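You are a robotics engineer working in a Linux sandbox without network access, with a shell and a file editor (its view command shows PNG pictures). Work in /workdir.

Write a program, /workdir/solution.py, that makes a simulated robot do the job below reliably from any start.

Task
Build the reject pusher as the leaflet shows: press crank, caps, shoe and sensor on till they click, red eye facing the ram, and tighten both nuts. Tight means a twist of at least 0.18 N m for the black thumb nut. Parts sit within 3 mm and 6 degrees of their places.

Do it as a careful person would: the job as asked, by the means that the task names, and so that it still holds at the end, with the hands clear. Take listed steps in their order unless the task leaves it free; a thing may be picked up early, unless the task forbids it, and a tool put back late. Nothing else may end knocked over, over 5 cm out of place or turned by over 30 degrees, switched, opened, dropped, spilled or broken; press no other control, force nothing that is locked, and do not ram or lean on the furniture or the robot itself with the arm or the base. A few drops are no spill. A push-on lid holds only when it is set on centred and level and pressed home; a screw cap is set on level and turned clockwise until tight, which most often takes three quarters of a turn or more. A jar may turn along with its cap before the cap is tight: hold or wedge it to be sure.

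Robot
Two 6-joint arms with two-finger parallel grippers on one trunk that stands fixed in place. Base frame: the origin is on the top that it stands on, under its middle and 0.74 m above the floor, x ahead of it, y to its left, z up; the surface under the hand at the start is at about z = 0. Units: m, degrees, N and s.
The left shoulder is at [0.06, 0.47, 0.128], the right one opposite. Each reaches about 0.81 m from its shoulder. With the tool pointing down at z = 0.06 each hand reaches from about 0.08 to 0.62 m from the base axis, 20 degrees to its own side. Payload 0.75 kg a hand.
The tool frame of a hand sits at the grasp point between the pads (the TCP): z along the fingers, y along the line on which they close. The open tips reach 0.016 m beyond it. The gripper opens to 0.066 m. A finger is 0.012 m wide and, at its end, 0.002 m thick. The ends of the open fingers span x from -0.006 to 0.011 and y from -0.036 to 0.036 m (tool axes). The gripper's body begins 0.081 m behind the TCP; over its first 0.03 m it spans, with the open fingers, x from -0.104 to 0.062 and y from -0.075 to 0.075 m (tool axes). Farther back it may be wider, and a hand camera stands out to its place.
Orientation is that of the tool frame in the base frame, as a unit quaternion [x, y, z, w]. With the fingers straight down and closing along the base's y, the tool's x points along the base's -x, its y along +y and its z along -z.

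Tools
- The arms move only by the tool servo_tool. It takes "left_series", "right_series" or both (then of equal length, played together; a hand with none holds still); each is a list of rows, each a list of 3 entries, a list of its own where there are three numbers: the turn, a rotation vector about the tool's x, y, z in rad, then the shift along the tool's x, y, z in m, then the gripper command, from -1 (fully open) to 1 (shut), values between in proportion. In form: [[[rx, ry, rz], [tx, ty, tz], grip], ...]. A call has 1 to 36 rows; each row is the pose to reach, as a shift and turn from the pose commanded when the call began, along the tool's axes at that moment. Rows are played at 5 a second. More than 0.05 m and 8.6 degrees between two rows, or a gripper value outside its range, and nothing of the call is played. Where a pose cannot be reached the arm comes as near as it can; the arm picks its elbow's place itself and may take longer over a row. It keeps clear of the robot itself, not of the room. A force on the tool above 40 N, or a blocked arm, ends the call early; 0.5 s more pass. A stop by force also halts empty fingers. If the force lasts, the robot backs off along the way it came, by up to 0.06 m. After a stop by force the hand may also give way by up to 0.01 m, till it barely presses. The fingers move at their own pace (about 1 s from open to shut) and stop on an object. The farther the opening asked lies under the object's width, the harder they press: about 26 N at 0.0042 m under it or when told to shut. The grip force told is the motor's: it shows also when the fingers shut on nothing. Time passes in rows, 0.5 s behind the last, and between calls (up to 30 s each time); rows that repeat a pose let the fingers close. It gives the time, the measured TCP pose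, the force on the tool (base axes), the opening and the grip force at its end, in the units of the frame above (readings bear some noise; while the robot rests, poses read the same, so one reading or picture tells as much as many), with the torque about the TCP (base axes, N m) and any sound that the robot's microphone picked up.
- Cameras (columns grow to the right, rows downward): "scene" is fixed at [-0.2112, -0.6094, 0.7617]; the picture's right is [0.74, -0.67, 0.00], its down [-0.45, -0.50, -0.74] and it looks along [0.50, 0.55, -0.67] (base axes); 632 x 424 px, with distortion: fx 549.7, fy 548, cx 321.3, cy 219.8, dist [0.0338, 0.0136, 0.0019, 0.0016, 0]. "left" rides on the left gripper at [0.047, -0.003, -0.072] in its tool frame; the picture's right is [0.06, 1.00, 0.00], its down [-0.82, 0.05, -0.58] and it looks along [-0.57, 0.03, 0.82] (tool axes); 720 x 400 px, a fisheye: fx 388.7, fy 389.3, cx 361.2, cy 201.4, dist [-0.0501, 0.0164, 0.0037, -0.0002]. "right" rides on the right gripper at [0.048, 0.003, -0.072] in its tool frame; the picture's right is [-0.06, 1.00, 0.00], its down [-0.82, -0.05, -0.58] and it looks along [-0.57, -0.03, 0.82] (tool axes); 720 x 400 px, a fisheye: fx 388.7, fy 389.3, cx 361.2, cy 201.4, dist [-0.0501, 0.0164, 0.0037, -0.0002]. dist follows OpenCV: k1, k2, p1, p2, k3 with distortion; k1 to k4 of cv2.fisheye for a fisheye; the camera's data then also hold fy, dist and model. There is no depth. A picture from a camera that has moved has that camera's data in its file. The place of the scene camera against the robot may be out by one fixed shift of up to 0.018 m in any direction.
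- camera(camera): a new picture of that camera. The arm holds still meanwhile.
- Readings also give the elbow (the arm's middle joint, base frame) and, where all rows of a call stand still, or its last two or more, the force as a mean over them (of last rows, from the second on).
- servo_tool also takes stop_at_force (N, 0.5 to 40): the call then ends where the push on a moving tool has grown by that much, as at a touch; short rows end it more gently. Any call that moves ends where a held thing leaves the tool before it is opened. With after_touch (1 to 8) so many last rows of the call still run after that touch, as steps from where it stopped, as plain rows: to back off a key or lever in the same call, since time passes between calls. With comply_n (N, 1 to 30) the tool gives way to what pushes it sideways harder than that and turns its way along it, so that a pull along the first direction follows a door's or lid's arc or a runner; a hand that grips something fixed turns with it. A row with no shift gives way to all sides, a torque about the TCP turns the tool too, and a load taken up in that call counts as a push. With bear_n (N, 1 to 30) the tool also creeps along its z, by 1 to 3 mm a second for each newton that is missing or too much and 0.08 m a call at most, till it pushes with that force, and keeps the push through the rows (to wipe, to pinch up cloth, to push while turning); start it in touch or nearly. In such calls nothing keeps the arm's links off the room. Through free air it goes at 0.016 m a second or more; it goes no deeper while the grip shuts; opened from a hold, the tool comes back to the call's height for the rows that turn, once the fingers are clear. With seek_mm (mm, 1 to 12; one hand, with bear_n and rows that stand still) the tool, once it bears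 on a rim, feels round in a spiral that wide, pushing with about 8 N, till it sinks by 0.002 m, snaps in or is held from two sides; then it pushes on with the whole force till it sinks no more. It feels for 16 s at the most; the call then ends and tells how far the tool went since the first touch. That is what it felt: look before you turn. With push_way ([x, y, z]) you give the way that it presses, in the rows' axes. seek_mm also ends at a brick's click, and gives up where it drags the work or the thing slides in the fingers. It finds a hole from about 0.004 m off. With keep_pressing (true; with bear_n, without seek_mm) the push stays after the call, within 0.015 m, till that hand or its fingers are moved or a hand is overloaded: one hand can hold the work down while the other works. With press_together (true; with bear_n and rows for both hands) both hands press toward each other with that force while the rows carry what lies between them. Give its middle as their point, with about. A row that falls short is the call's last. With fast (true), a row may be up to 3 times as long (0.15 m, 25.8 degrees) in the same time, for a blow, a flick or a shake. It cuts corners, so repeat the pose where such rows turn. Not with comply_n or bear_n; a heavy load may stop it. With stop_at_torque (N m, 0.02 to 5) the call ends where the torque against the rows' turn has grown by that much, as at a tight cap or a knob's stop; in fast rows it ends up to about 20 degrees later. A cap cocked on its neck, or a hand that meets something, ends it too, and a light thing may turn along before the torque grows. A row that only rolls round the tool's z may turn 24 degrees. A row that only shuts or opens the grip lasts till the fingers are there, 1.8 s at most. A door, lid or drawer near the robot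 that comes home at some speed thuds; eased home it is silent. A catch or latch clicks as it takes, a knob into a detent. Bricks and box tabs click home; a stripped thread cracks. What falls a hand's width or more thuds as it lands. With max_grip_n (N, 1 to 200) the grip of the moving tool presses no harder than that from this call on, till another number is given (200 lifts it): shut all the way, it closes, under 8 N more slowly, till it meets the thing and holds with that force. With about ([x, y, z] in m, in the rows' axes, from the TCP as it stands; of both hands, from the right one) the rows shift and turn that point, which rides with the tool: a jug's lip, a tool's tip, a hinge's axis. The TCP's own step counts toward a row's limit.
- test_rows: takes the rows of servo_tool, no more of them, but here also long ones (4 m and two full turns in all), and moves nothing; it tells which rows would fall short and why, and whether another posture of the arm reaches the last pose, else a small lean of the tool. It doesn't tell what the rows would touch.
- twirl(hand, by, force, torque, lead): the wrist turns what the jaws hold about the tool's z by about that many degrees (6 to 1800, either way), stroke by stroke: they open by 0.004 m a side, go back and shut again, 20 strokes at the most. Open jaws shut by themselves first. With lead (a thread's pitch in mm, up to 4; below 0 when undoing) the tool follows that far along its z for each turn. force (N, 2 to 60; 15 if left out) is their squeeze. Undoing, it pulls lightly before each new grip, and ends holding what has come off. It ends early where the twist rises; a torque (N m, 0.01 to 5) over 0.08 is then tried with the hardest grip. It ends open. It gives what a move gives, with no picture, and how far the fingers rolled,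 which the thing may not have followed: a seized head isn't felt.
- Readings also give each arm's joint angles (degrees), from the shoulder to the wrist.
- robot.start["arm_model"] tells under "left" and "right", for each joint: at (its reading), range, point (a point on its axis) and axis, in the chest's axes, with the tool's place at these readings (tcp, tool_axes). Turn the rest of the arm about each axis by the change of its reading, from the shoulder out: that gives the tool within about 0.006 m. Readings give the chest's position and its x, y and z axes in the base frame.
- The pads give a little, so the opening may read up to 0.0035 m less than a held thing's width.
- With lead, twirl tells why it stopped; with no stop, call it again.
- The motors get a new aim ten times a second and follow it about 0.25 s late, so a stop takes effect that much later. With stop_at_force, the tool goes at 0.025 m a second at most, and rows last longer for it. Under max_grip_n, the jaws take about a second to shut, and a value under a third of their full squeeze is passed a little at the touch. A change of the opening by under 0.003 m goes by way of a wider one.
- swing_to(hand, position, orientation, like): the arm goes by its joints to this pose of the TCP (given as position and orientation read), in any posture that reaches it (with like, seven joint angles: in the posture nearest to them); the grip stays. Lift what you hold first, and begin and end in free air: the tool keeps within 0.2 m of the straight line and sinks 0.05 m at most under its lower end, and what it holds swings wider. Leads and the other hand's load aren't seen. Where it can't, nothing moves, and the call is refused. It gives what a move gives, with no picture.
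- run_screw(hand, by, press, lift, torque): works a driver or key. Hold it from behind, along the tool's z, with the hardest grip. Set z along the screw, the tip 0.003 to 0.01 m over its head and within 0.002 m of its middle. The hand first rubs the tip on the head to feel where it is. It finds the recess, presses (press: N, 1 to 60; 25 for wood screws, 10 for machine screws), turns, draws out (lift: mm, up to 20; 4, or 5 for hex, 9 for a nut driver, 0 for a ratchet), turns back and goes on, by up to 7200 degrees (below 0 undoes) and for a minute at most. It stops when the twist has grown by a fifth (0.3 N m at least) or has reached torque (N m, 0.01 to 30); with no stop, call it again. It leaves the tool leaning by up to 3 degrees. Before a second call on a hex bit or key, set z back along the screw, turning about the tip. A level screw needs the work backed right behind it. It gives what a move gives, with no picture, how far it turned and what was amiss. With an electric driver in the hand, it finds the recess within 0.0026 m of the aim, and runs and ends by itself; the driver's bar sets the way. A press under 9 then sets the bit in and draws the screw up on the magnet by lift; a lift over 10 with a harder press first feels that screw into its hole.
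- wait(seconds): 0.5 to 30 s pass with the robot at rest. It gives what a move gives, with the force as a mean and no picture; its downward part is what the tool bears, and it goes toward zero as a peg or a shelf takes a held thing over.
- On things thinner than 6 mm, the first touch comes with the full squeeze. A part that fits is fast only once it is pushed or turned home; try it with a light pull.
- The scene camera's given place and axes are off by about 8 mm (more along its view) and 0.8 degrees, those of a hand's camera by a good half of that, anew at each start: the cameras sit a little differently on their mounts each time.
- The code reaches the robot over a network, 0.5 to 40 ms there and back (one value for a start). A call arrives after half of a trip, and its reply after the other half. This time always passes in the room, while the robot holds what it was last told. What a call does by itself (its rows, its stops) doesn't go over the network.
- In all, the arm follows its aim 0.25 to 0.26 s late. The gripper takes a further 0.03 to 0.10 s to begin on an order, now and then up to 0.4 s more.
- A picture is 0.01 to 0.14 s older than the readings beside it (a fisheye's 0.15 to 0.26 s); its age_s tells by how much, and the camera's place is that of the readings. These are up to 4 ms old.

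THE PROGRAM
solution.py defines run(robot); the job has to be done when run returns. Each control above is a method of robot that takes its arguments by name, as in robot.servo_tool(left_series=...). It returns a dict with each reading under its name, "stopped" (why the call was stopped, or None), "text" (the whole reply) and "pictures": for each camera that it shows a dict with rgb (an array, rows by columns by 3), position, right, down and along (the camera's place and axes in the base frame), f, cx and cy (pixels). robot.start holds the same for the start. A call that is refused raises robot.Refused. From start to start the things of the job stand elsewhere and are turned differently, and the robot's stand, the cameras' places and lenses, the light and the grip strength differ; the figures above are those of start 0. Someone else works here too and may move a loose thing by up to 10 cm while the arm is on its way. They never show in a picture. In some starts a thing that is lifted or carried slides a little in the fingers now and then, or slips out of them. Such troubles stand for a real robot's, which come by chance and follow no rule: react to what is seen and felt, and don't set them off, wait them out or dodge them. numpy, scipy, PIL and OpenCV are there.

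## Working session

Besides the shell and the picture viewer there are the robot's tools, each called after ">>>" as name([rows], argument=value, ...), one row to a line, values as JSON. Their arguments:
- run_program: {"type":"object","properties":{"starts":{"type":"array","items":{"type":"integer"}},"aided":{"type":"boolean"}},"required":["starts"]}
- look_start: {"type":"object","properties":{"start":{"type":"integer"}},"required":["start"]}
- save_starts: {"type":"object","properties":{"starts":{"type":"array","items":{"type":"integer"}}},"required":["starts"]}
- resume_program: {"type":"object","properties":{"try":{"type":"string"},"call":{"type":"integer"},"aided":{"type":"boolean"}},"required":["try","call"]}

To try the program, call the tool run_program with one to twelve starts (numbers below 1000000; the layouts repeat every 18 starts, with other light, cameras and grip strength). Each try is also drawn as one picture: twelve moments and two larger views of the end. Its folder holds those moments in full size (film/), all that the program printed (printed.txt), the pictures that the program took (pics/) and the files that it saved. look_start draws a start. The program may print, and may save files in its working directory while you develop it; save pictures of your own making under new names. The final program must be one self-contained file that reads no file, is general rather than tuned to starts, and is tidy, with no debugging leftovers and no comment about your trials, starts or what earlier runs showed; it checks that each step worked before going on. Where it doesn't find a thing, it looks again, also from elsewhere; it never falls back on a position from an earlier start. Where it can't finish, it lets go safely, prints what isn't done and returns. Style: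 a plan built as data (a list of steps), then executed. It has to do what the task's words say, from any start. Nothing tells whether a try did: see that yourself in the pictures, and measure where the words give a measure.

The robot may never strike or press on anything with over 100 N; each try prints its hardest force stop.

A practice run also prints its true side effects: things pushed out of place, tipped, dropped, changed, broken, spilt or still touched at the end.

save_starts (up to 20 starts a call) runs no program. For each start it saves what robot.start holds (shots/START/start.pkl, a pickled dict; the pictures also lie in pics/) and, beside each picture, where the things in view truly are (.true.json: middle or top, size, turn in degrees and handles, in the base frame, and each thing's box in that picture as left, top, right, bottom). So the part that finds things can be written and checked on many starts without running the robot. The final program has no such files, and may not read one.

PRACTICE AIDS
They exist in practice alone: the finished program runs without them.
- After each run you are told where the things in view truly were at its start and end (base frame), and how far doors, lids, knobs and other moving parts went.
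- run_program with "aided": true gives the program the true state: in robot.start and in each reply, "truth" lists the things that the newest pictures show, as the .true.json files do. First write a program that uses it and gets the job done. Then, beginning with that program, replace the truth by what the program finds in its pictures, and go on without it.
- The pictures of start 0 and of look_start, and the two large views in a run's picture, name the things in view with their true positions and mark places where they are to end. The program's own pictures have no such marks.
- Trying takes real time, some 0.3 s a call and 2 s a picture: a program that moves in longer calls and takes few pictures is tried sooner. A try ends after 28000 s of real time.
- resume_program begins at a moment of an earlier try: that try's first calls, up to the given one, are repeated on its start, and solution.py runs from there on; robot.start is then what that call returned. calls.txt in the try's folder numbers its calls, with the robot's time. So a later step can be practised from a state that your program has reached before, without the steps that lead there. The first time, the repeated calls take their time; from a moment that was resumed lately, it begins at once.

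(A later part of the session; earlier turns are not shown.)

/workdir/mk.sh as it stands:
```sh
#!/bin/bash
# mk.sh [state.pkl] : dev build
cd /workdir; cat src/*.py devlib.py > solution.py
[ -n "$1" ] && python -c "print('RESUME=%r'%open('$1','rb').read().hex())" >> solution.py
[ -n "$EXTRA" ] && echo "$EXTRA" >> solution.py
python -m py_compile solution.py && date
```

```bash
cd /workdir && cat src/70_bench.py src/80_work.py src/90_plan.py
```

```text
# ---------------------------------------------------------------- knowing the bench

# Where the left hand looks round from (x, y), and its headings there; the right one mirrors it.
LOOKOUTS = {(0.34, 0.39): (-60, 15), (0.28, 0.20): (100, 60, 15, -30, -85, -140, -175, -210), (0.18, 0.15): (-195, -50)}


@dataclass(eq=False)
class Loose:
    """Where a loose part was last seen."""
    shape: Shape
    at: np.ndarray


class Bench:
    """The arms, and what they have seen of the things on the table."""

    def __init__(self, robot):
        self.arms = [Arm(robot, 'left'), Arm(robot, 'right')]
        self.stand = [(MAST, pose())] + [(ARM_FOOT, shift(arm.shoulder * [1, 1, 0])) for arm in self.arms]
        self.leaflet, self.boards, self.base = [], [], None
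        self.loose, self.mistaken = [], []
        self.mounted = {}  # each mounted part's pose in the base's frame, by name

    def assembly(self, but=None):
        if self.base is None:
            return []
        return [(BASE, self.base), (MOTOR, self.base)] + [
            (PARTS[name].shape, self.base @ at) for name, at in self.mounted.items() if name != but]

    def things(self, but=None):
        return self.assembly() + [(item.shape, item.at) for item in self.loose if item is not but]

    def room(self, but=None):
        return Room(self.stand + self.leaflet + self.boards + self.things(but))

    def nearest_arm(self, point):
        return min(self.arms, key=lambda arm: norm(point - arm.shoulder))

    def park(self, arm):
        if norm(arm.tool[:3, 3] - arm.home[:3, 3]) > 0.06:
            arm.follow(way_through(arm, self.room(), arm.home))

    def go(self, arm, goal):
        """Takes a hand to a pose, with the other one out of its way."""
        self.park(self.arms[arm is self.arms[0]])
        arm.follow(way_through(arm, self.room(), goal))

    def shoot(self, arm, tool):
        self.go(arm, tool)
        return arm, arm.joints, arm.look()

    def look_round(self):
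        """Pictures of the whole table, each with its arm and that arm's joint readings."""
        return [self.shoot(arm, shift([x, y * arm.sign, 0.25]) @ turn(Z * yaw * arm.sign * DEG) @ DOWN)
                for arm in self.arms for (x, y), yaws in LOOKOUTS.items() for yaw in yaws]

    def look_at(self, arm, point, distance, count):
        return [self.shoot(arm, tool) for tool in viewpoints(arm, self.room(), point, distance, count)]

    def calibrate(self, shots):
        """Finds the joint offsets and the base's pose with which all pictures of the base agree."""
        sights = []
        for arm, joints, view in shots:
            if share_shown(BASE, self.base, view) > 0.45 and (found := sight_base(self.base, view)).score > 0.42:
                spread = np.linalg.inv(found.firmness / 9 + leeway(9, 50)) + np.linalg.inv(leeway(0.15, 0.5))
                weights = np.linalg.cholesky(np.linalg.inv(spread)).T
                sights.append((arm, joints, arm.mount @ inverse(view.place) @ found.at, weights))
        if any(sum(sight[0] is arm for sight in sights) < 2 for arm in self.arms):
            raise Setback('the base was seen too seldom')

        def unpack(values):
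            return dict(zip(self.arms, values[3:].reshape(2, 6))), self.base @ twist([0, 0, *values[:3], 0])

        def misses(values):
            offsets, base = unpack(values)
            return np.concatenate([values[3:] / (3 * DEG)] + [
                weights @ untwist(inverse(base) @ arm.forward(joints + offsets[arm]) @ seen)
                for arm, joints, seen, weights in sights])

        start = np.r_[0, 0, 0, self.arms[0].offsets, self.arms[1].offsets]
        offsets, self.base = unpack(least_squares(misses, start, loss='soft_l1', x_scale=0.03, ftol=1e-5).x)
        for arm, joints, view in shots:
            arm.offsets = offsets[arm]
            view.place = arm.forward(joints + arm.offsets) @ arm.mount

    def search(self, shape, views, count):
        """The likeliest places of so many things of a shape: on the table, or else on the base."""
        over_base = self.base[:2, 3] + [[-0.16], [0.16]]
        found = []
        for area, floor in ((TABLE, 0.004), (over_base, 0.02), (over_base, 0.05)):
            for spot in spots(shape, views, count + 3, area=area, floor=floor):
                result = identify(shape, spot[:3, 3], views, 12, self.assembly(), heading(spot[:3, 0]))
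                middle = carry(result.at, shape.middle)
                result.score *= 0.6 ** sum(item.shape is shape and norm(carry(item.at, shape.middle) - middle) < 0.02
                                           for item in self.mistaken)
                found.append((result.score, middle, result.at))
            chosen = []
            for score, middle, at in sorted(found, key=lambda item: -item[0]):
                if score > 0.25 and len(chosen) < count and all(norm(middle - other) > 0.016 for _, other, _ in chosen):
                    chosen.append((score, middle, at))
            if len(chosen) == count and chosen[-1][0] > 0.5:
                break
        return [at for _, _, at in chosen]

    def take_stock(self, views):
        """Finds the boards and the parts that still lie loose."""
        for view in views:
            view.block(self.stand + self.leaflet + self.assembly()[2:])
        self.boards = [(BOARD, on_table(at)) for at in self.search(BOARD, views, 2)]
        wanted = Counter(part.shape for part in PARTS.values() if part.name not in self.mounted)
        wanted -= Counter(arm.load[0] for arm in self.arms if arm.load)
        self.loose = [Loose(shape, at) for shape, count in wanted.items() for at in self.search(shape, views, count)]

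    def survey(self, calibrate=False):
        shots = self.look_round()
        self.base = find_base([view for *_, view in shots])
        if calibrate:
            self.calibrate(shots)
        self.leaflet = [find_leaflet([view for *_, view in shots])]
        for arm in self.arms[::-1]:
            shots += self.look_at(arm, carry(self.base, 0.035 * Z), 0.2, 4)
        if calibrate:
            self.calibrate(shots)
        self.take_stock([view for *_, view in shots])

    def inspect(self, item):
        """Looks at a loose part from near by, to learn just how it and its neighbours lie."""
        shape = item.shape
        middle = carry(item.at, shape.middle)
        foot = np.r_[middle[:2], max(carry(item.at, shape.points)[:, 2].min(), 0)]
        arm = self.nearest_arm(middle)
        views = [view for *_, view in self.look_at(arm, middle, 0.135 + 0.6 * shape.radius, 3)]
        near = [(other, at) for other, at in self.things(item) if norm(at[:3, 3] - middle) < other.radius + 0.12]
        found = identify(shape, foot, views, 30, near, heading(item.at[:3, 0]))
        if found.score < 0.4:
            self.mistaken.append(item)
            raise Setback('a part is not where it was seen')
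        item.at = found.at
        for other in self.loose:
            if other is not item and norm(other.at[:3, 3] - middle) < other.shape.radius + 0.08:
                found = fit(other.shape, other.at, views, leeway(1, 3), 16, [(shape, item.at)])
                if found.score > 0.5 and found.share > 0.3:
                    other.at = found.at

    def sight_load(self, arm):
        """Takes a picture, and mends the pose of what the hand holds."""
        view = arm.look()
        if arm.load:
            found = refit(*arm.carried[0], view, leeway(0.2, 0.5), 30)
            if found.score < 0.2:
                raise Setback('the part in the hand cannot be made out')
            arm.load = arm.load[0], inverse(arm.tool) @ found.at
        return view

    def sight(self, arm, carriers=()):
        """Takes a picture, and mends the poses of the load, the base, and the named parts on it."""
        view = self.sight_load(arm)
        found = refit(BASE, self.base, view, leeway(0.3, 3), 30, arm.carried + self.assembly()[1:])
        if found.score < 0.3:
            raise Setback('the base is not where it was seen')
        self.base = found.at
        for name in carriers:
            at = self.base @ self.mounted[name]
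            found = fit(PARTS[name].shape, at, [view], leeway([0.002, 0.002, 0.1], [1, 1, 0.002], at), 8,
                        arm.carried + self.assembly(but=name))
            if found.score > 0.3:
                self.mounted[name] = inverse(self.base) @ found.at
        return view

    def drift(self, part):
        """How far the part's seat lies from its drawn place, in the base's frame."""
        return sum((carry(self.mounted[name] @ inverse(PARTS[name].seat), hole) - hole
                    for name, hole in zip(part.carriers, carry(part.seat, np.array(part.holes) * MM))),
                   0 * Z) / max(len(part.carriers), 1)


# ---------------------------------------------------------------- handling parts

PECKS = [0 * Z] + [carry(turn(Z * angle * DEG), radius * MM * X)
                   for radius, angles in ((1.2, (0, 180, 90, 270)), (2.2, (45, 225, 135, 315))) for angle in angles]
TIGHT = 0.45  # N m; well over what is asked, as friction shows in the reading
PITCH = 1 * MM


def pick_up(bench, item, move):
    arm, grip, shape, at = move.arm, move.grip, item.shape, item.at
    bench.go(arm, at @ drawn_back(shape, grip, 0.025))
    for span in (36, 14):
        found = refit(shape, at, arm.look(), leeway([0.05, 0.05, 1], [3, 3, 0.15], at), span, bench.things(item))
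        if found.score < 0.25 or norm(found.at[:3, 3] - item.at[:3, 3]) > 0.015:
            raise Setback('a part is not where it was seen')
        at = found.at
        if abs(arm.gap - move.opening) > 1.5 * MM:
            arm.set_fingers(move.opening)
        arm.settle(at @ drawn_back(shape, grip, 6 * MM), 0.8 * MM)
    arm.settle(at @ grip.at, 0.8 * MM, 0.8 * MM, tries=4)
    if norm((inverse(at @ grip.at) @ arm.tool)[:3, 3]) > 3 * MM:
        raise Setback('the fingers did not get round the part')
    held = inverse(arm.tool) @ at
    arm.set_fingers(0, max_grip_n=200)
    if not -4 * MM < arm.gap - grip.width < 2.5 * MM:
        raise Setback('the fingers missed the part')
    pinched = held @ grip.at @ shift(PAD)
    arm.load = shape, shift(-Y * pinched[1, 3]) @ turned(held, swing(pinched[:3, 1], Y), pinched[:3, 3])
    bench.loose.remove(item)
    arm.glide(shift(0.024 * Z) @ arm.tool)
    bench.sight_load(arm)


def let_go(arm, opening):
    """Opens the fingers and draws them back from what they held."""
    shape, held = arm.load
    points = carry(held, shape.points)
    arm.push(0)
    arm.set_fingers(opening)
    arm.load = None
    arm.glide(arm.tool @ shift(Z * (points[:, 2].min(where=np.abs(points[:, 0]) < 0.022, initial=0) - 0.034)))


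def set_down(bench, arm, target):
    bench.go(arm, shift(0.022 * Z) @ target @ inverse(arm.load[1]))
    bench.sight_load(arm)
    shape, held = arm.load
    arm.settle(shift(4 * MM * Z) @ target @ inverse(held), 2 * MM)
    arm.lower(shift(-3 * MM * Z) @ target @ inverse(held))
    bench.loose.append(Loose(shape, target))
    let_go(arm, arm.gap + 0.02)
    arm.set_fingers(OPEN)


def fetch(bench, part, shunned):
    """Gets the part into a hand that can mount it, by way of a better spot where need be."""
    goal = (bench.base @ part.seat)[:3, 3]
    items = [item for item in bench.loose if item.shape is part.shape]
    if not items:
        raise Setback('it was not found')
    item = min(items, key=lambda item: norm(item.at[:3, 3] - goal))
    for _ in range(4):
        bench.inspect(item)
        room = bench.room(but=item)
        takes = ways_to_take(bench.arms, room, part, item.at, shunned)
        move = way_to_seat(takes, room, part, bench.base)
        for up in [up for up in part.shape.rests if up[2] > 0.99 or abs(up[2]) < 0.01]:
            move = move or way_to_spot(takes, room, part, up, bench.nearest_arm(goal), item.at[:3, 3])
        if move is None:
            raise Setback('no hand can get at it')
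        pick_up(bench, item, move)
        if move.seat is not None:
            shunned.append(move.grip)
            return move
        set_down(bench, move.arm, move.target)
        item = bench.loose[-1]
    raise Setback('it could not be set upright within reach')


def put_on(bench, part, move):
    """Lines the held part up over its seat by sight and lowers it, feeling for the way in."""
    arm = move.arm
    holes = np.array(part.holes) * MM

    def over(height, aside=0 * Z):
        return bench.base @ shift(bench.drift(part) + aside + height * Z) @ move.seat @ inverse(arm.load[1])

    def line_up(height, aside=0 * Z, within=0.6 * MM):
        arm.settle(over(height, aside), within, 1 * MM, carry(arm.load[1], holes), tries=12)

    bench.go(arm, over(max(CRUISE - part.seat[2, 3], part.entry + 0.02)))
    bench.sight(arm, part.carriers)
    arm.clicked = False
    for aside in PECKS:
        for _ in range(4):
            line_up(part.entry + 5 * MM)
            before = over(0)
            bench.sight(arm, part.carriers)
            if norm(carry(inverse(before) @ over(0), PAD) - PAD) < 0.5 * MM:
                break
        line_up(part.entry + 1.8 * MM, aside, 0.35 * MM)
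        arm.lower(over(-2 * MM, aside))
        if arm.clicked or (arm.tool - over(part.entry))[2, 3] < (-1.4 if part.turns else -4) * MM:
            return
        arm.glide(shift(4 * MM * Z) @ arm.tool)
    raise Setback('it would not go on')


def leave(bench, part, arm):
    """Lets go of a part on its seat, and makes sure by sight that it sits there."""
    let_go(arm, arm.gap + 8 * MM)
    bench.mounted[part.name] = part.seat
    arm.glide(shift(0.03 * Z) @ arm.tool)
    arm.set_fingers(OPEN)
    if not (is_seated(bench, part, arm) or arm.clicked):
        del bench.mounted[part.name]
        raise Setback('it does not sit in its place')


def is_seated(bench, part, arm):
    """Whether the part shows in its place, from here or else from elsewhere."""
    for tool in [None] + viewpoints(arm, bench.room(), (bench.base @ part.seat)[:3, 3], 0.17, 2):
        if tool is not None:
            bench.go(arm, tool)
        view = bench.sight(arm)
        at = bench.base @ part.seat
        found = fit(part.shape, at, [view], leeway(0.3, 0.3), 8, bench.assembly(but=part.name))
        miss = untwist(inverse(at) @ found.at)
        if found.score > 0.35 and norm(miss[3:]) < 3 * MM and norm(miss[:3]) < 6 * DEG:
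            return True
    return False


def screw_down(bench, part, arm):
    """Spins a nut down stroke by stroke with a light grip, then tightens it with a hard one."""
    room, loose = Room(bench.stand + bench.leaflet), arm.gap + 0.011
    joints = arm.joints + arm.offsets
    barred = [angle for angle in np.arange(-165, 166, 5) * DEG
              if not room.fits(arm.forward(np.r_[joints[:5], angle]), loose, 6 * MM)]
    first = max([angle for angle in barred if angle < joints[5]], default=-165 * DEG) + 5 * DEG
    last = min([angle for angle in barred if angle >= joints[5]], default=165 * DEG) - 5 * DEG
    axis = bench.base @ part.seat
    grip = axis @ shift(9 * MM * Z) @ DOWN @ shift(-PAD * Z)
    height = (arm.tool @ arm.load[1])[2, 3] - axis[2, 3]
    arm.push(3)
    arm.set_fingers(0, max_grip_n=10)
    while height > -8 * MM:
        begun = arm.joints[5]
        snug = arm.roll(last, stop_at_torque=0.1)
        height -= max(arm.joints[5] - begun, 1) / (2 * np.pi) * PITCH
        arm.set_fingers(loose)
        arm.roll(first)
        arm.settle(shift(Z * max(height, 0)) @ arm.forward(np.r_[arm.solve(grip)[:5], first]), tries=3)
        arm.set_fingers(0, max_grip_n=200 if snug else 10)
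        if arm.gap < 0.02:
            raise Setback('it fell off its stud')
        for _ in range(12 * snug):
            arm.roll(arm.command[5] + arm.offsets[5] + 4 * DEG)
            if arm.reading('torque')[2] > TIGHT:
                return
    raise Setback('it did not get tight')


def recover(bench):
    """Frees the hands after a setback, looks round anew, and puts down what is still held."""
    for arm in bench.arms:
        if arm.tool[2, 3] < 0.2:
            if arm.load is None or arm.gap < 4 * MM or arm.grip < 1:
                arm.load = None
                arm.set_fingers(max(arm.gap, 0.02) + 6 * MM, max_grip_n=200)
            arm.glide(arm.tool @ shift(-0.03 * Z) if arm.load is None else shift(0.03 * Z) @ arm.tool, free=False)
        bench.park(arm)
        arm.reset(arm.home)
        if arm.load is None or arm.gap < 4 * MM:
            arm.load = None
            arm.set_fingers(OPEN)
    bench.survey()
    for arm in bench.arms:
        if arm.load:
            shape, held = arm.load
            part = next(part for part in PARTS.values() if part.shape is shape)
            takes = [(0, Move(arm, Grip(inverse(held), arm.gap, 0, True, 0), OPEN))]
            for up in shape.rests:
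                if move := way_to_spot(takes, bench.room(), part, up, arm, arm.tool[:3, 3]):
                    set_down(bench, arm, move.target)
                    break


# ---------------------------------------------------------------- the steps

def get_ready(bench, _part, _shunned):
    for arm in bench.arms:
        arm.find_camera()
        arm.reset(arm.home)
    bench.survey(calibrate=True)


def press_on(bench, part, shunned):
    move = fetch(bench, part, shunned)
    put_on(bench, part, move)
    for force in (12, 18, 24):
        if not move.arm.clicked:
            move.arm.push(force)
    if not move.arm.clicked:
        raise Setback('it did not click')
    leave(bench, part, move.arm)


def lay_on(bench, part, shunned):
    move = fetch(bench, part, shunned)
    put_on(bench, part, move)
    leave(bench, part, move.arm)


def lay_in(bench, part, shunned):
    """Lays a part in a slot, and slides it along that to its place."""
    move = fetch(bench, part, shunned)
    arm = move.arm
    put_on(bench, part, move)
    arm.push(0)
    for _ in range(4):
        view = bench.sight(arm)
        at = bench.base @ part.seat
        found = fit(part.shape, at, [view], leeway([0.002, 0.002, 0.3], [3, 1, 0.002], at), 12, bench.assembly())
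        miss = (inverse(at) @ found.at)[0, 3]
        if abs(miss) < 0.4 * MM:
            break
        arm.glide(shift(-miss * at[:3, 0]) @ arm.tool, free=False)
    leave(bench, part, arm)


def screw_on(bench, part, shunned):
    move = fetch(bench, part, shunned)
    put_on(bench, part, move)
    screw_down(bench, part, move.arm)
    leave(bench, part, move.arm)


PLAN = [
    (get_ready, 'survey'),
    (press_on, 'sensor'),
    (press_on, 'crank'),
    (lay_in, 'ram'),
    (lay_on, 'bridge'),
    (screw_on, 'first nut'),
    (screw_on, 'second nut'),
    (lay_on, 'link'),
    (press_on, 'crank cap'),
    (press_on, 'ram cap'),
    (press_on, 'shoe'),
]
TRIES = 5


def attempt(robot, bench, action, name):
    """Does a step, again after each setback. Tells whether it got done."""
    shunned = []
    for count in range(TRIES):
        try:
            if count and action is not get_ready:
                recover(bench)
            action(bench, PARTS.get(name), shunned)
            return True
        except (Setback, robot.Refused) as setback:
            print(f'{name}: {setback}')
    return False


def run(robot):
    bench = Bench(robot)
    for index, (action, name) in enumerate(PLAN):
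        if not attempt(robot, bench, action, name):
            print('Not done:', ', '.join(name for _, name in PLAN[index:]))
            break
    for arm in bench.arms:
        bench.park(arm)
```

```bash
cd /workdir && cat dev.py sim.py ed.py truthlib.py rec.py mont.py
```

```text
import glob,pickle,time,json,sys
for f in sorted(glob.glob('/workdir/src/[0-9]*.py')): exec(compile(open(f).read(),f,'exec'))
from mont import mont
np.set_printoptions(precision=2,suppress=True,linewidth=200)
def draw(view,items,scale=2,crop=None,gain=1,others=()):
    im=cv2.resize(np.clip(view.rgb*gain,0,255).astype(np.uint8)[:,:,::-1],None,fx=scale,fy=scale,interpolation=cv2.INTER_CUBIC)
    for k,(shape,at) in enumerate(items):
        t=Trace(shape,at,view,list(others)+[i for j,i in enumerate(items) if j!=k])
        for p,o in zip(t.pixels,t.outline):
            q=tuple(int(round(v)) for v in (p+.5)*scale-.5)
            cv2.circle(im,q,1 if scale>=2 else 0,(0,255,255) if o else (255,255,0),-1)
    if crop is not None:
        x0,y0,x1,y1=[int(c*scale) for c in crop]; im=im[max(0,y0):y1,max(0,x0):x1]
    return im
def six(T): return untwist(T)*np.r_[[1/DEG]*3,[1000]*3]
def refine(build,par,free,views,poses,rounds=4,reach=6,sig=1.5):
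    par=dict(par); p0=dict(par)
    for it in range(rounds):
        sh=build(**par); alt=[build(**{**par,k:par[k]+1e-4}) for k in free]
        idx={tuple(p):i for i,p in enumerate(sh.points)}
        D=np.stack([(a.points-sh.points)/1e-4 for a in alt],2)
        H=np.eye(len(free))/sig**2; g=np.array([p0[k]-par[k] for k in free])/sig**2; sc=[]
        for i,v in enumerate(views):
            f=fit(sh,poses[i],[v],leeway(10,30),5); poses[i]=f.at; sc.append(f.score)
            if f.score<0.2: continue
            t=Trace(sh,f.at,v).search(reach); m,w,J=t.compare(f.at,max(1.2,reach*0.7**(it+1)))
            Jp=np.einsum('nk,nkp->np',J[:,3:],D[t.chosen])
            A=J.T*w@J+leeway(10,30);B=J.T*w@Jp;K=np.linalg.solve(A,B)
            H+=Jp.T*w@Jp-B.T@K; g+=Jp.T*w@m-K.T@(J.T*w@m)
        d=np.linalg.solve(H,g)
        for k,x in zip(free,d): par[k]+=x
    print('scores',np.array(sc)); sd=np.sqrt(np.diag(np.linalg.inv(H)))
    print(', '.join(f'{k}={par[k]:.2f}({s:.2f})' for k,s in zip(free,sd)))
    return par
class Fake:
    def __init__(s,start): s.start=start
# offline check of the planner on the true layouts
from dev import *
from truthlib import things
SH=dict(sensor=SENSOR,crank=CRANK,ram=RAM,bridge=BRIDGE,nut=NUT,link=LINK,cap=CAP,shoe=SHOE)
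def tpose(t): return shift([*t['centre'][:2],max(0,t['foot_top_z'][0])])@turn(Z*t['yaw']*DEG)
def teleport(self,path,free=True,rest=2): self.joints=np.array(path[-1]); self.rows=getattr(self,'rows',0)+len(path); return ''
Arm.follow=teleport
def bench_of(s):
    b=Bench(Fake(pickle.load(open(f'shots/{s}/start.pkl','rb')))); T=things(s); T=T if len(T)==14 else things(s+18)
    for n,t in T:
        at=tpose(t)
        if n=='base': b.base=at
        elif n=='leaflet': b.leaflet=[(leaflet(436),at@turn(Z*90*DEG)@shift([-.0965,0,0]))]
        elif n.startswith('board'): b.boards.append((BOARD,at))
        else:
            up=Z if t['tilt']<40 else carry(turn(X*t['tilt']*DEG*(-1 if n=='ram' else 1)),Z)
            b.loose.append(Loose(SH[n],SH[n].laid(up,t['yaw']*DEG,at[:3,3]+Z*(.008 if 0<t['tilt']<40 else 0))))
    for a in b.arms: a.joints=a.solve(a.home); a.reply=dict(a.reply)
    return b
def setgap(a,g): a.reply[a.side+'_gripper_width']=min(OPEN,g)
if __name__=='__main__':
  for s in eval(sys.argv[1]):
    b=bench_of(s); line=f'{s}:'; t0=time.time()
    for part in PARTS.values():
        goal=(b.base@part.seat)[:3,3]; item=min((i for i in b.loose if i.shape is part.shape),key=lambda i:norm(i.at[:3,3]-goal)); line+=' | '+part.name.split()[-1]
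        try:
          for k in range(4):
            mid=carry(item.at,part.shape.middle); a=b.nearest_arm(mid); V=viewpoints(a,b.room(),mid,.135+.6*part.shape.radius,3)
            for v in V: b.go(a,v)
            R=[unit(mid-(v@a.mount)[:3,3]) for v in V]; spread=max([between(p,q) for p in R for q in R],default=0)/DEG
            if spread<40: line+=f' (v{len(V)} {spread:.0f})'
            room=b.room(item); takes=ways_to_take(b.arms,room,part,item.at); m=way_to_seat(takes,room,part,b.base) or way_to_spot(takes,room,part,Z,b.nearest_arm(goal),item.at[:3,3])
            if not m: line+=f' NONE({len(takes)})'; break
            a=m.arm; line+=f' {a.side[0].upper()}'+(f'{m.grip.lean/DEG:.0f}' if m.grip.lean else '')+('' if m.seat is not None else f'w{m.grip.width*1000:.0f}>{m.target[:2,3]}')
            b.go(a,item.at@drawn_back(part.shape,m.grip,.025)); b.loose.remove(item); a.load=(part.shape,inverse(m.grip.at)); setgap(a,m.grip.width); a.joints=a.nearest(shift(.024*Z)@item.at@m.grip.at)
            b.go(a,shift(Z*(.022 if m.seat is None else max(CRUISE-part.seat[2,3],part.entry+.02)))@m.target@m.grip.at)
            a.load=None; a.joints=a.nearest(shift(Z*.03*(m.seat is not None))@m.target@drawn_back(part.shape,m.grip,.018)); setgap(a,OPEN)
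            if m.seat is not None: break
            item=Loose(part.shape,m.target); b.loose.append(item)
        except Setback as e: line+=' ERR '+str(e); a.load=None; a.joints=a.solve(a.home)
        if item in b.loose: b.loose.remove(item)
        b.mounted[part.name]=part.seat
    print(line,f'{time.time()-t0:.0f}s',sum(a.rows for a in b.arms)/5,flush=True)
def sub(f,a,b):
    import glob
    f=glob.glob(f'/workdir/src/{f}*.py')[0] if f[0].isdigit() else f
    s=open(f).read(); assert s.count(a)==1,(f,s.count(a),a[:60]); open(f,'w').write(s.replace(a,b))
def cut(f,a,b,new):
    """replace from the start of a up to (not including) b"""
    import glob
    f=glob.glob(f'/workdir/src/{f}*.py')[0] if f[0].isdigit() else f
    s=open(f).read(); i=s.index(a); j=s.index(b,i+1) if b else len(s); open(f,'w').write(s[:i]+new+s[j:])
import json,numpy as np
SHORT={'pusher base':'base','green ram':'ram','purple link':'link','crank':'crank','sensor':'sensor','bridge':'bridge','thumb nut':'nut','pin cap':'cap','shoe':'shoe','left parts':'boardL','right parts':'boardR','leaflet':'leaflet'}
def short(n):
    for k,v in SHORT.items():
        if k in n: return v
    return n
def things(s):
    d={}
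    for c in ['scene','left','right']:
        for t in json.load(open(f'/workdir/shots/{s}/pics/000_{c}.true.json'))['things']:
            d[(short(t['name']),tuple(t['centre']))]=t
    return [(k[0],d[k]) for k in sorted(d)]
from dev import *
PIC=pickle.load(open('/workdir/shots/0/start.pkl','rb'))['pictures']['left']
def load(run): return pickle.load(open(glob.glob(f'/workdir/runs/{run}/log.pkl')[0],'rb'))
def view_of(r):
    v=View({**PIC,'rgb':r['rgb']},r['place'],r.get('gains',1.0)); v.blocked=np.unpackbits(r['blocked']).reshape(400,720)>0; return v
def shape_of(n): return globals()[n]
def show(R,idx,cols=3,scale=1,crop=(120,0,600,300),fits=True):
    ims=[]
    for i in idx:
        r=R[i]; im=draw(view_of(r),[(shape_of(n),at) for n,at,s in r['fits']] if fits else [],scale,crop,1.15)[::-1,::-1].copy()
        cv2.putText(im,f"{i} {r['tag']} "+' '.join(f'{s:.2f}' for n,at,s in r['fits']),(2,12),0,.45,(0,0,255),1); ims.append(im)
    mont(ims,cols,'/workdir/v/a.png')
if __name__=='__main__':
    R=load(sys.argv[1])
    if len(sys.argv)==2: print([(i,r['tag']) for i,r in enumerate(R)])
    else: show(R,eval(sys.argv[2]),*[eval(a) for a in sys.argv[3:]])
import cv2,sys,numpy as np
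def mont(ims,cols,out,rot=False,scale=1):
    ims=[cv2.imread(i) if isinstance(i,str) else i for i in ims]
    if rot: ims=[i[::-1,::-1] for i in ims]
    if scale!=1: ims=[cv2.resize(i,None,fx=scale,fy=scale,interpolation=cv2.INTER_CUBIC if scale>1 else cv2.INTER_AREA) for i in ims]
    H=max(i.shape[0] for i in ims);W=max(i.shape[1] for i in ims)
    rows=(len(ims)+cols-1)//cols
    o=np.zeros((H*rows,W*cols,3),np.uint8)
    for k,i in enumerate(ims):
        o[k//cols*H:k//cols*H+i.shape[0],k%cols*W:k%cols*W+i.shape[1]]=i
    cv2.imwrite(out,o)
if __name__=='__main__':
    mont(sys.argv[5:],int(sys.argv[2]),sys.argv[1],int(sys.argv[3]),float(sys.argv[4]))
```

```bash
cd /workdir && ./mk.sh
```

```text
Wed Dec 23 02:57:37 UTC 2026
```

>>> run_program(starts=[0,10,11], aided=true)

```text
start 0: the program ran to its end; ended at 1589 s after 782 calls; force stops 0; side effects: none; picture: runs/017_start0/film.png
truly, at the start (base frame, m): pusher base with its motor middle [0.269, 0.033, 0.034], turned -88.0 degrees; green ram middle [0.109, 0.065, 0.018], turned 118.0 degrees; purple link middle [0.304, 0.274, 0.019], turned -90.0 degrees; white bridge middle [0.117, -0.091, 0.005], turned -14.0 degrees; pink crank disc middle [0.116, 0.207, 0.014], turned -122.0 degrees; yellow pin cap middle [0.163, -0.266, 0.007], turned -100.0 degrees; yellow pin cap middle [0.182, -0.311, 0.015], turned -156.0 degrees; black thumb nut middle [0.44, -0.316, 0.008], turned 43.0 degrees; black thumb nut middle [0.333, -0.421, 0.008], turned -17.0 degrees; pink pusher shoe middle [0.355, -0.284, 0.017], turned 80.0 degrees; blue sensor middle [0.461, 0.298, 0.016], turned 47.0 degrees; right parts board of the reject pusher middle [0.263, -0.246, 0.004], turned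 -90.0 degrees; leaflet middle [0.528, -0.041, 0.133], turned -82.0 degrees; left parts board of the reject pusher middle [0.264, 0.322, 0.008], turned -90.0 degrees
truly, at the end (base frame, m): pusher base with its motor middle [0.268, 0.039, 0.034], turned -89.0 degrees; green ram middle [0.27, -0.019, 0.046], turned -89.0 degrees; purple link middle [0.304, 0.274, 0.019], turned -90.0 degrees; white bridge middle [0.269, -0.024, 0.053], turned -89.0 degrees; pink crank disc middle [0.266, 0.114, 0.05], turned -94.0 degrees; yellow pin cap middle [0.163, -0.266, 0.007], turned -100.0 degrees; yellow pin cap middle [0.182, -0.311, 0.015], turned -156.0 degrees; black thumb nut middle [0.3, -0.023, 0.066], turned 119.0 degrees; black thumb nut middle [0.238, -0.024, 0.066], turned -1.0 degrees; pink pusher shoe middle [0.355, -0.284, 0.017], turned 80.0 degrees; blue sensor middle [0.309, 0.059, 0.034], turned -90.0 degrees; left parts board of the reject pusher middle [0.264, 0.322, 0.008], turned -90.0 degrees; right parts board of the reject pusher middle [0.263, -0.246, 0.004], turned -90.0 degrees; leaflet middle [0.528, -0.041, 0.133], turned -82.0 degrees

start 10: the program ran to its end; ended at 1014 s after 439 calls; force stops 0; side effects: none; picture: runs/017_start10/film.png
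truly, at the start (base frame, m): pusher base with its motor middle [0.28, 0.031, 0.034], turned -98.0 degrees; green ram middle [0.229, 0.323, 0.026], turned 51.0 degrees; purple link middle [0.303, 0.266, 0.019], turned -90.0 degrees; white bridge middle [0.045, -0.184, 0.005], turned 145.0 degrees; pink crank disc middle [0.436, 0.371, 0.014], turned -28.0 degrees; yellow pin cap middle [0.097, -0.295, 0.007], turned -41.0 degrees; yellow pin cap middle [0.36, -0.188, 0.007], turned 162.0 degrees; black thumb nut middle [0.216, -0.328, 0.016], turned -13.0 degrees; black thumb nut middle [0.306, -0.333, 0.016], turned -58.0 degrees; pink pusher shoe middle [0.133, -0.141, 0.01], turned 161.0 degrees; blue sensor middle [0.083, 0.244, 0.016], turned -62.0 degrees; leaflet middle [0.522, 0.053, 0.133], turned -97.0 degrees; left parts board of the reject pusher middle [0.263, 0.314, 0.008], turned -90.0 degrees; right parts board of the reject pusher middle [0.263, -0.246, 0.004], turned -90.0 degrees
truly, at the end (base frame, m): pusher base with its motor middle [0.28, 0.031, 0.034], turned -98.0 degrees; green ram middle [0.229, 0.323, 0.026], turned 51.0 degrees; purple link middle [0.303, 0.266, 0.019], turned -90.0 degrees; white bridge middle [0.045, -0.184, 0.005], turned 145.0 degrees; pink crank disc middle [0.436, 0.371, 0.014], turned -28.0 degrees; yellow pin cap middle [0.097, -0.295, 0.007], turned -41.0 degrees; yellow pin cap middle [0.36, -0.188, 0.007], turned 162.0 degrees; black thumb nut middle [0.216, -0.328, 0.016], turned -13.0 degrees; black thumb nut middle [0.306, -0.333, 0.016], turned -58.0 degrees; pink pusher shoe middle [0.133, -0.141, 0.01], turned 161.0 degrees; blue sensor middle [0.324, 0.044, 0.034], turned -98.0 degrees; left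 parts board of the reject pusher middle [0.263, 0.314, 0.008], turned -90.0 degrees; right parts board of the reject pusher middle [0.263, -0.246, 0.004], turned -90.0 degrees; leaflet middle [0.522, 0.053, 0.133], turned -97.0 degrees

start 11: the program ran to its end; ended at 1008 s after 432 calls; force stops 0; side effects: none; picture: runs/017_start11/film.png
truly, at the start (base frame, m): pusher base with its motor middle [0.268, 0.022, 0.034], turned -84.0 degrees; green ram middle [0.09, 0.216, 0.018], turned -117.0 degrees; purple link middle [0.303, 0.266, 0.019], turned -90.0 degrees; white bridge middle [0.228, -0.321, 0.013], turned 151.0 degrees; pink crank disc middle [0.453, 0.326, 0.014], turned -122.0 degrees; yellow pin cap middle [0.289, -0.419, 0.007], turned 46.0 degrees; yellow pin cap middle [0.139, -0.217, 0.007], turned -173.0 degrees; black thumb nut middle [0.253, -0.227, 0.016], turned -176.0 degrees; black thumb nut middle [0.116, -0.159, 0.008], turned 165.0 degrees; pink pusher shoe middle [0.053, -0.184, 0.01], turned -13.0 degrees; blue sensor middle [0.211, 0.431, 0.016], turned 84.0 degrees; leaflet middle [0.548, 0.035, 0.133], turned -98.0 degrees; right parts board of the reject pusher middle [0.263, -0.246, 0.004], turned -90.0 degrees; left parts board of the reject pusher middle [0.263, 0.314, 0.008], turned -90.0 degrees
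truly, at the end (base frame, m): pusher base with its motor middle [0.268, 0.022, 0.034], turned -84.0 degrees; green ram middle [0.09, 0.216, 0.018], turned -117.0 degrees; purple link middle [0.303, 0.266, 0.019], turned -90.0 degrees; white bridge middle [0.228, -0.321, 0.013], turned 151.0 degrees; pink crank disc middle [0.394, 0.263, 0.014], turned -123.0 degrees; yellow pin cap middle [0.289, -0.419, 0.007], turned 46.0 degrees; yellow pin cap middle [0.139, -0.217, 0.007], turned -173.0 degrees; black thumb nut middle [0.253, -0.227, 0.016], turned -176.0 degrees; black thumb nut middle [0.116, -0.159, 0.008], turned 165.0 degrees; pink pusher shoe middle [0.053, -0.184, 0.01], turned -13.0 degrees; blue sensor middle [0.306, 0.047, 0.034], turned -83.0 degrees; left parts board of the reject pusher middle [0.263, 0.314, 0.008], turned -90.0 degrees; right parts board of the reject pusher middle [0.263, -0.246, 0.004], turned -90.0 degrees; leaflet middle [0.548, 0.035, 0.133], turned -98.0 degrees
```

```bash
cd /workdir; ls runs | tail -4; wc runs/017*/log.txt; head -70 runs/017_start0/log.txt | cut -c1-220
```

```text
016_start32
017_start0
017_start10
017_start11
  170  2165 13409 runs/017_start0/log.txt
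   39   610  3601 runs/017_start10/log.txt
   38   589  3486 runs/017_start11/log.txt
  247  3364 20496 total
[0|0s|p-1] STEP survey cpu 1
[53|86s|p23] cal [ 0.2  0.2 -0.7  0.5  1.3  6. ] [-0.3 -0.2  0.3  0.5  0.5 -0.9] [-88.1 268.3  33.2]
[70|142s|p31] cal [-0.1 -0.1 -0.3  0.5  1.2  5.5] [-0.4 -0.1  0.1  0.6  0.7 -1.2] [-87.9 267.3  33.7]
[70|142s|p31] stock SENSOR[460 298  17] CRANK[114 210  13] RAM[108  66  18] BRIDGE[116 -90   3] NUT[ 439 -316    5] NUT[ 331 -423    4] LINK[303 275  17] CAP[ 161 -266    4] CAP[ 180 -312   12] SHOE[ 353 -284   15] 2 boa
[70|142s|p31] STEP sensor cpu 70
[76|188s|p34]   identify SENSOR 0.88 marks 0.94 tilt 0 yaw 48 [459.5 298.5  18. ] foot 2.1 3
[76|188s|p34]  pick left w14 open34 lean0 cost0.0 q [-22.8  23.2  95.6   0.   61.2 -70.8] -> seat [-59.4  30.8  79.4   0.   69.8  28.5]
[78|192s|p35]     refit SENSOR 0.62 n146 [ 0.  -0.  -0.3 -0.3  0.5 -0. ]
[81|196s|p36]     refit SENSOR 0.64 n146 [ 0.   0.  -0.3 -0.1 -0.3 -0. ]
[85|200s|p37]     refit SENSOR 0.69 n92 [-0.1  0.2  0.   0.9  0.1  0.3]
[85|200s|p37]   held [ 0.1  0.4 -0.  -0.8  0.2 -0. ] gap 0.013 25.9
[88|210s|p38]     refit SENSOR 0.68 n77 [-1.1  0.2 -0.4 -0.4 -0.7  0.5]
[88|210s|p38]     refit BASE 0.66 n363 [ 0.  -0.3  0.1 -0.3  0.1 -0.8]
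[90|212s|p39]     refit SENSOR 0.57 n94 [ 0.2  0.1  0.   0.1 -0.1 -0.3]
[90|212s|p39]     refit BASE 0.63 n287 [-0.   0.1  0.   0.2 -0.2  0.2]
[93|215s|p40]     refit SENSOR 0.65 n93 [ 1.9  0.2  1.8 -0.3  0.9  0.4]
[93|215s|p40]     refit BASE 0.63 n289 [ 0.  -0.   0.   0.  -0.1  0.5]
[100|223s|p40]   lower from [ 0.1  0.3 12.1]
[106|232s|p40]   ~ heard: snap
[107|234s|p40]   lowered; left [0.1 0.2 2.7] F [-1.8, 2.5, 8.1]
[113|242s|p41]     refit BASE 0.67 n593 [ 0.3  0.3 -0.2 -0.2  0.3 -0.2]
[113|242s|p41]     is_seated SENSOR 0.72 n116 [-0.   0.2  0.   0.1  0.1  0.3]
[113|242s|p41] STEP crank cpu 74
[120|263s|p44]   identify CRANK 0.76 marks 0.54 tilt 0 yaw -117 [114.6 207.4  13.6] foot -0.2 3
[120|263s|p44]  pick left w60 open66 lean0 cost0.0 q [-78.7  -0.5 135.    0.   45.4  38.3] -> seat [-60.9  18.6  99.1   0.3  62.2  26.9]
[123|276s|p45]     refit CRANK 0.67 n190 [ 0.  -0.   0.2 -0.4  0.4  0.1]
[125|277s|p46]     refit CRANK 0.66 n198 [ 0.   0.  -0.8 -0.   0.1  0.1]
[130|284s|p47]     refit CRANK 0.63 n182 [ 0.2  0.1 -0.   0.   0.1  0.1]
[130|284s|p47]   held [-0.2  0.2  0.  -0.   0.   0.1] gap 0.0588 26.1
[132|287s|p48]     refit CRANK 0.65 n180 [ 0.1  0.1  0.  -0.1  0.   0.2]
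[132|287s|p48]     refit BASE 0.66 n520 [ 0.1 -0.1  0.3  0.3  0.4  0.3]
[134|289s|p49]     refit CRANK 0.70 n180 [ 0.1  0.1 -0.1 -0.   0.   0.1]
[134|289s|p49]     refit BASE 0.60 n535 [-0.   0.  -0.1  0.2 -0.3 -0.3]
[141|297s|p49]   lower from [-0.1 -0.  14.4]
[145|304s|p49]   ~ heard: snap
[146|305s|p49]   lowered; left [0.  0.4 3.4] F [-2.9, 8.9, 6.7]
[152|312s|p50]     refit BASE 0.62 n753 [ 0.   0.  -0.1 -0.1 -0.   0.1]
[152|312s|p50]     is_seated CRANK 0.69 n183 [ 0.  -0.2 -0.  -0.   0.1  0.9]
[152|312s|p50] STEP ram cpu 78
[158|330s|p53]   identify RAM 0.78 marks 0.64 tilt 0 yaw 118 [107.5  65.5  16.5] foot -1.5 3
[158|330s|p53]  pick right w24 open44 lean0 cost0.0 q [ 82.9  37.6  73.7   0.   68.7 144.7] -> seat [ 66.7  38.2  66.7  -0.3  74.9 -25.4]
[161|343s|p54]     refit RAM 0.67 n177 [-0.   0.  -0.4 -0.3 -0.2 -0. ]
[164|346s|p55]     refit RAM 0.68 n180 [-0.   0.   0.  -0.6 -0.3  0.2]
[172|355s|p56]     refit RAM 0.72 n149 [-0.1  0.1 -0.1  1.  -0.   1.7]
[172|355s|p56]   held [-0.1  0.1  0.1  0.6 -0.1 -2. ] gap 0.0231 25.9
[174|363s|p57]     refit RAM 0.65 n149 [ 0.1  0.2  0.3 -0.5  0.4 -0.6]
[174|363s|p57]     refit BASE 0.83 n140 [-0.5  0.1 -0.  -0.2 -0.4  0.2]
[176|365s|p58]     refit RAM 0.57 n148 [ 0.   0.3 -0.1  0.3 -0.   0.2]
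[176|365s|p58]     refit BASE 0.80 n129 [-0.2  0.1  0.1 -0.1 -0.  -0. ]
[178|366s|p59]     refit RAM 0.61 n148 [ 0.1  0.2 -0.   0.1  0.  -0.1]
[178|366s|p59]     refit BASE 0.81 n128 [-0.   0.1 -0.1 -0.1  0.1  0.2]
[190|380s|p59]   lower from [-0.2 -0.7 23.1]
[200|395s|p59]   lowered; left [0.5 1.5 2. ] F [1.6, 5.6, 8.1]
[202|397s|p60]     refit RAM 0.51 n148 [ 0.   0.1  0.1 -0.1  0.1 -0. ]
[202|397s|p60]     refit BASE 0.68 n169 [ 0.2 -0.1 -0.   0.   0.1  0.2]
[202|397s|p60]     lay_in RAM 0.47 n148 [-0.  -0.   0.1 -1.6  0.6 -0. ]
[204|398s|p61]     refit RAM 0.53 n148 [ 0.   0.1  0.  -0.   0.  -0.1]
[204|398s|p61]     refit BASE 0.68 n171 [-0.1 -0.1 -0.   0.1 -0.1  0.1]
[204|398s|p61]     lay_in RAM 0.50 n148 [-0.  -0.   0.  -1.3  0.3 -0. ]
[206|399s|p62]     refit RAM 0.52 n148 [ 0.   0.   0.  -0.1  0.  -0. ]
[206|399s|p62]     refit BASE 0.68 n173 [ 0.   0.  -0.   0.1 -0.  -0.2]
[206|399s|p62]     lay_in RAM 0.46 n150 [-0.  -0.   0.1 -1.2  0.5  0. ]
[208|401s|p63]     refit RAM 0.53 n148 [ 0.  0. -0.  0.  0.  0.]
[208|401s|p63]     refit BASE 0.66 n175 [-0.  0.  0. -0. -0.  0.]
[208|401s|p63]     lay_in RAM 0.44 n151 [-0.  -0.   0.1 -1.1  0.5  0. ]
[215|410s|p64]     refit BASE 0.73 n410 [-0.   0.1  0.  -0.1  0.5 -0.4]
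[215|410s|p64]     is_seated RAM 0.79 n175 [-0.   0.   0.2 -0.2  0.6 -0.2]
[215|410s|p64] STEP bridge cpu 84
[221|425s|p67]   identify BRIDGE 1.05 marks 0.97 tilt 0 yaw -14 [114.7 -89.7   5.3] foot 0.3 3
[221|425s|p67]  pick right w30 open50 lean0 cost0.0 q [ 81.8  17.3 109.1   0.   53.6   6. ] -> seat [64.1 30.6 76.7  0.3 72.7 61.9]
```

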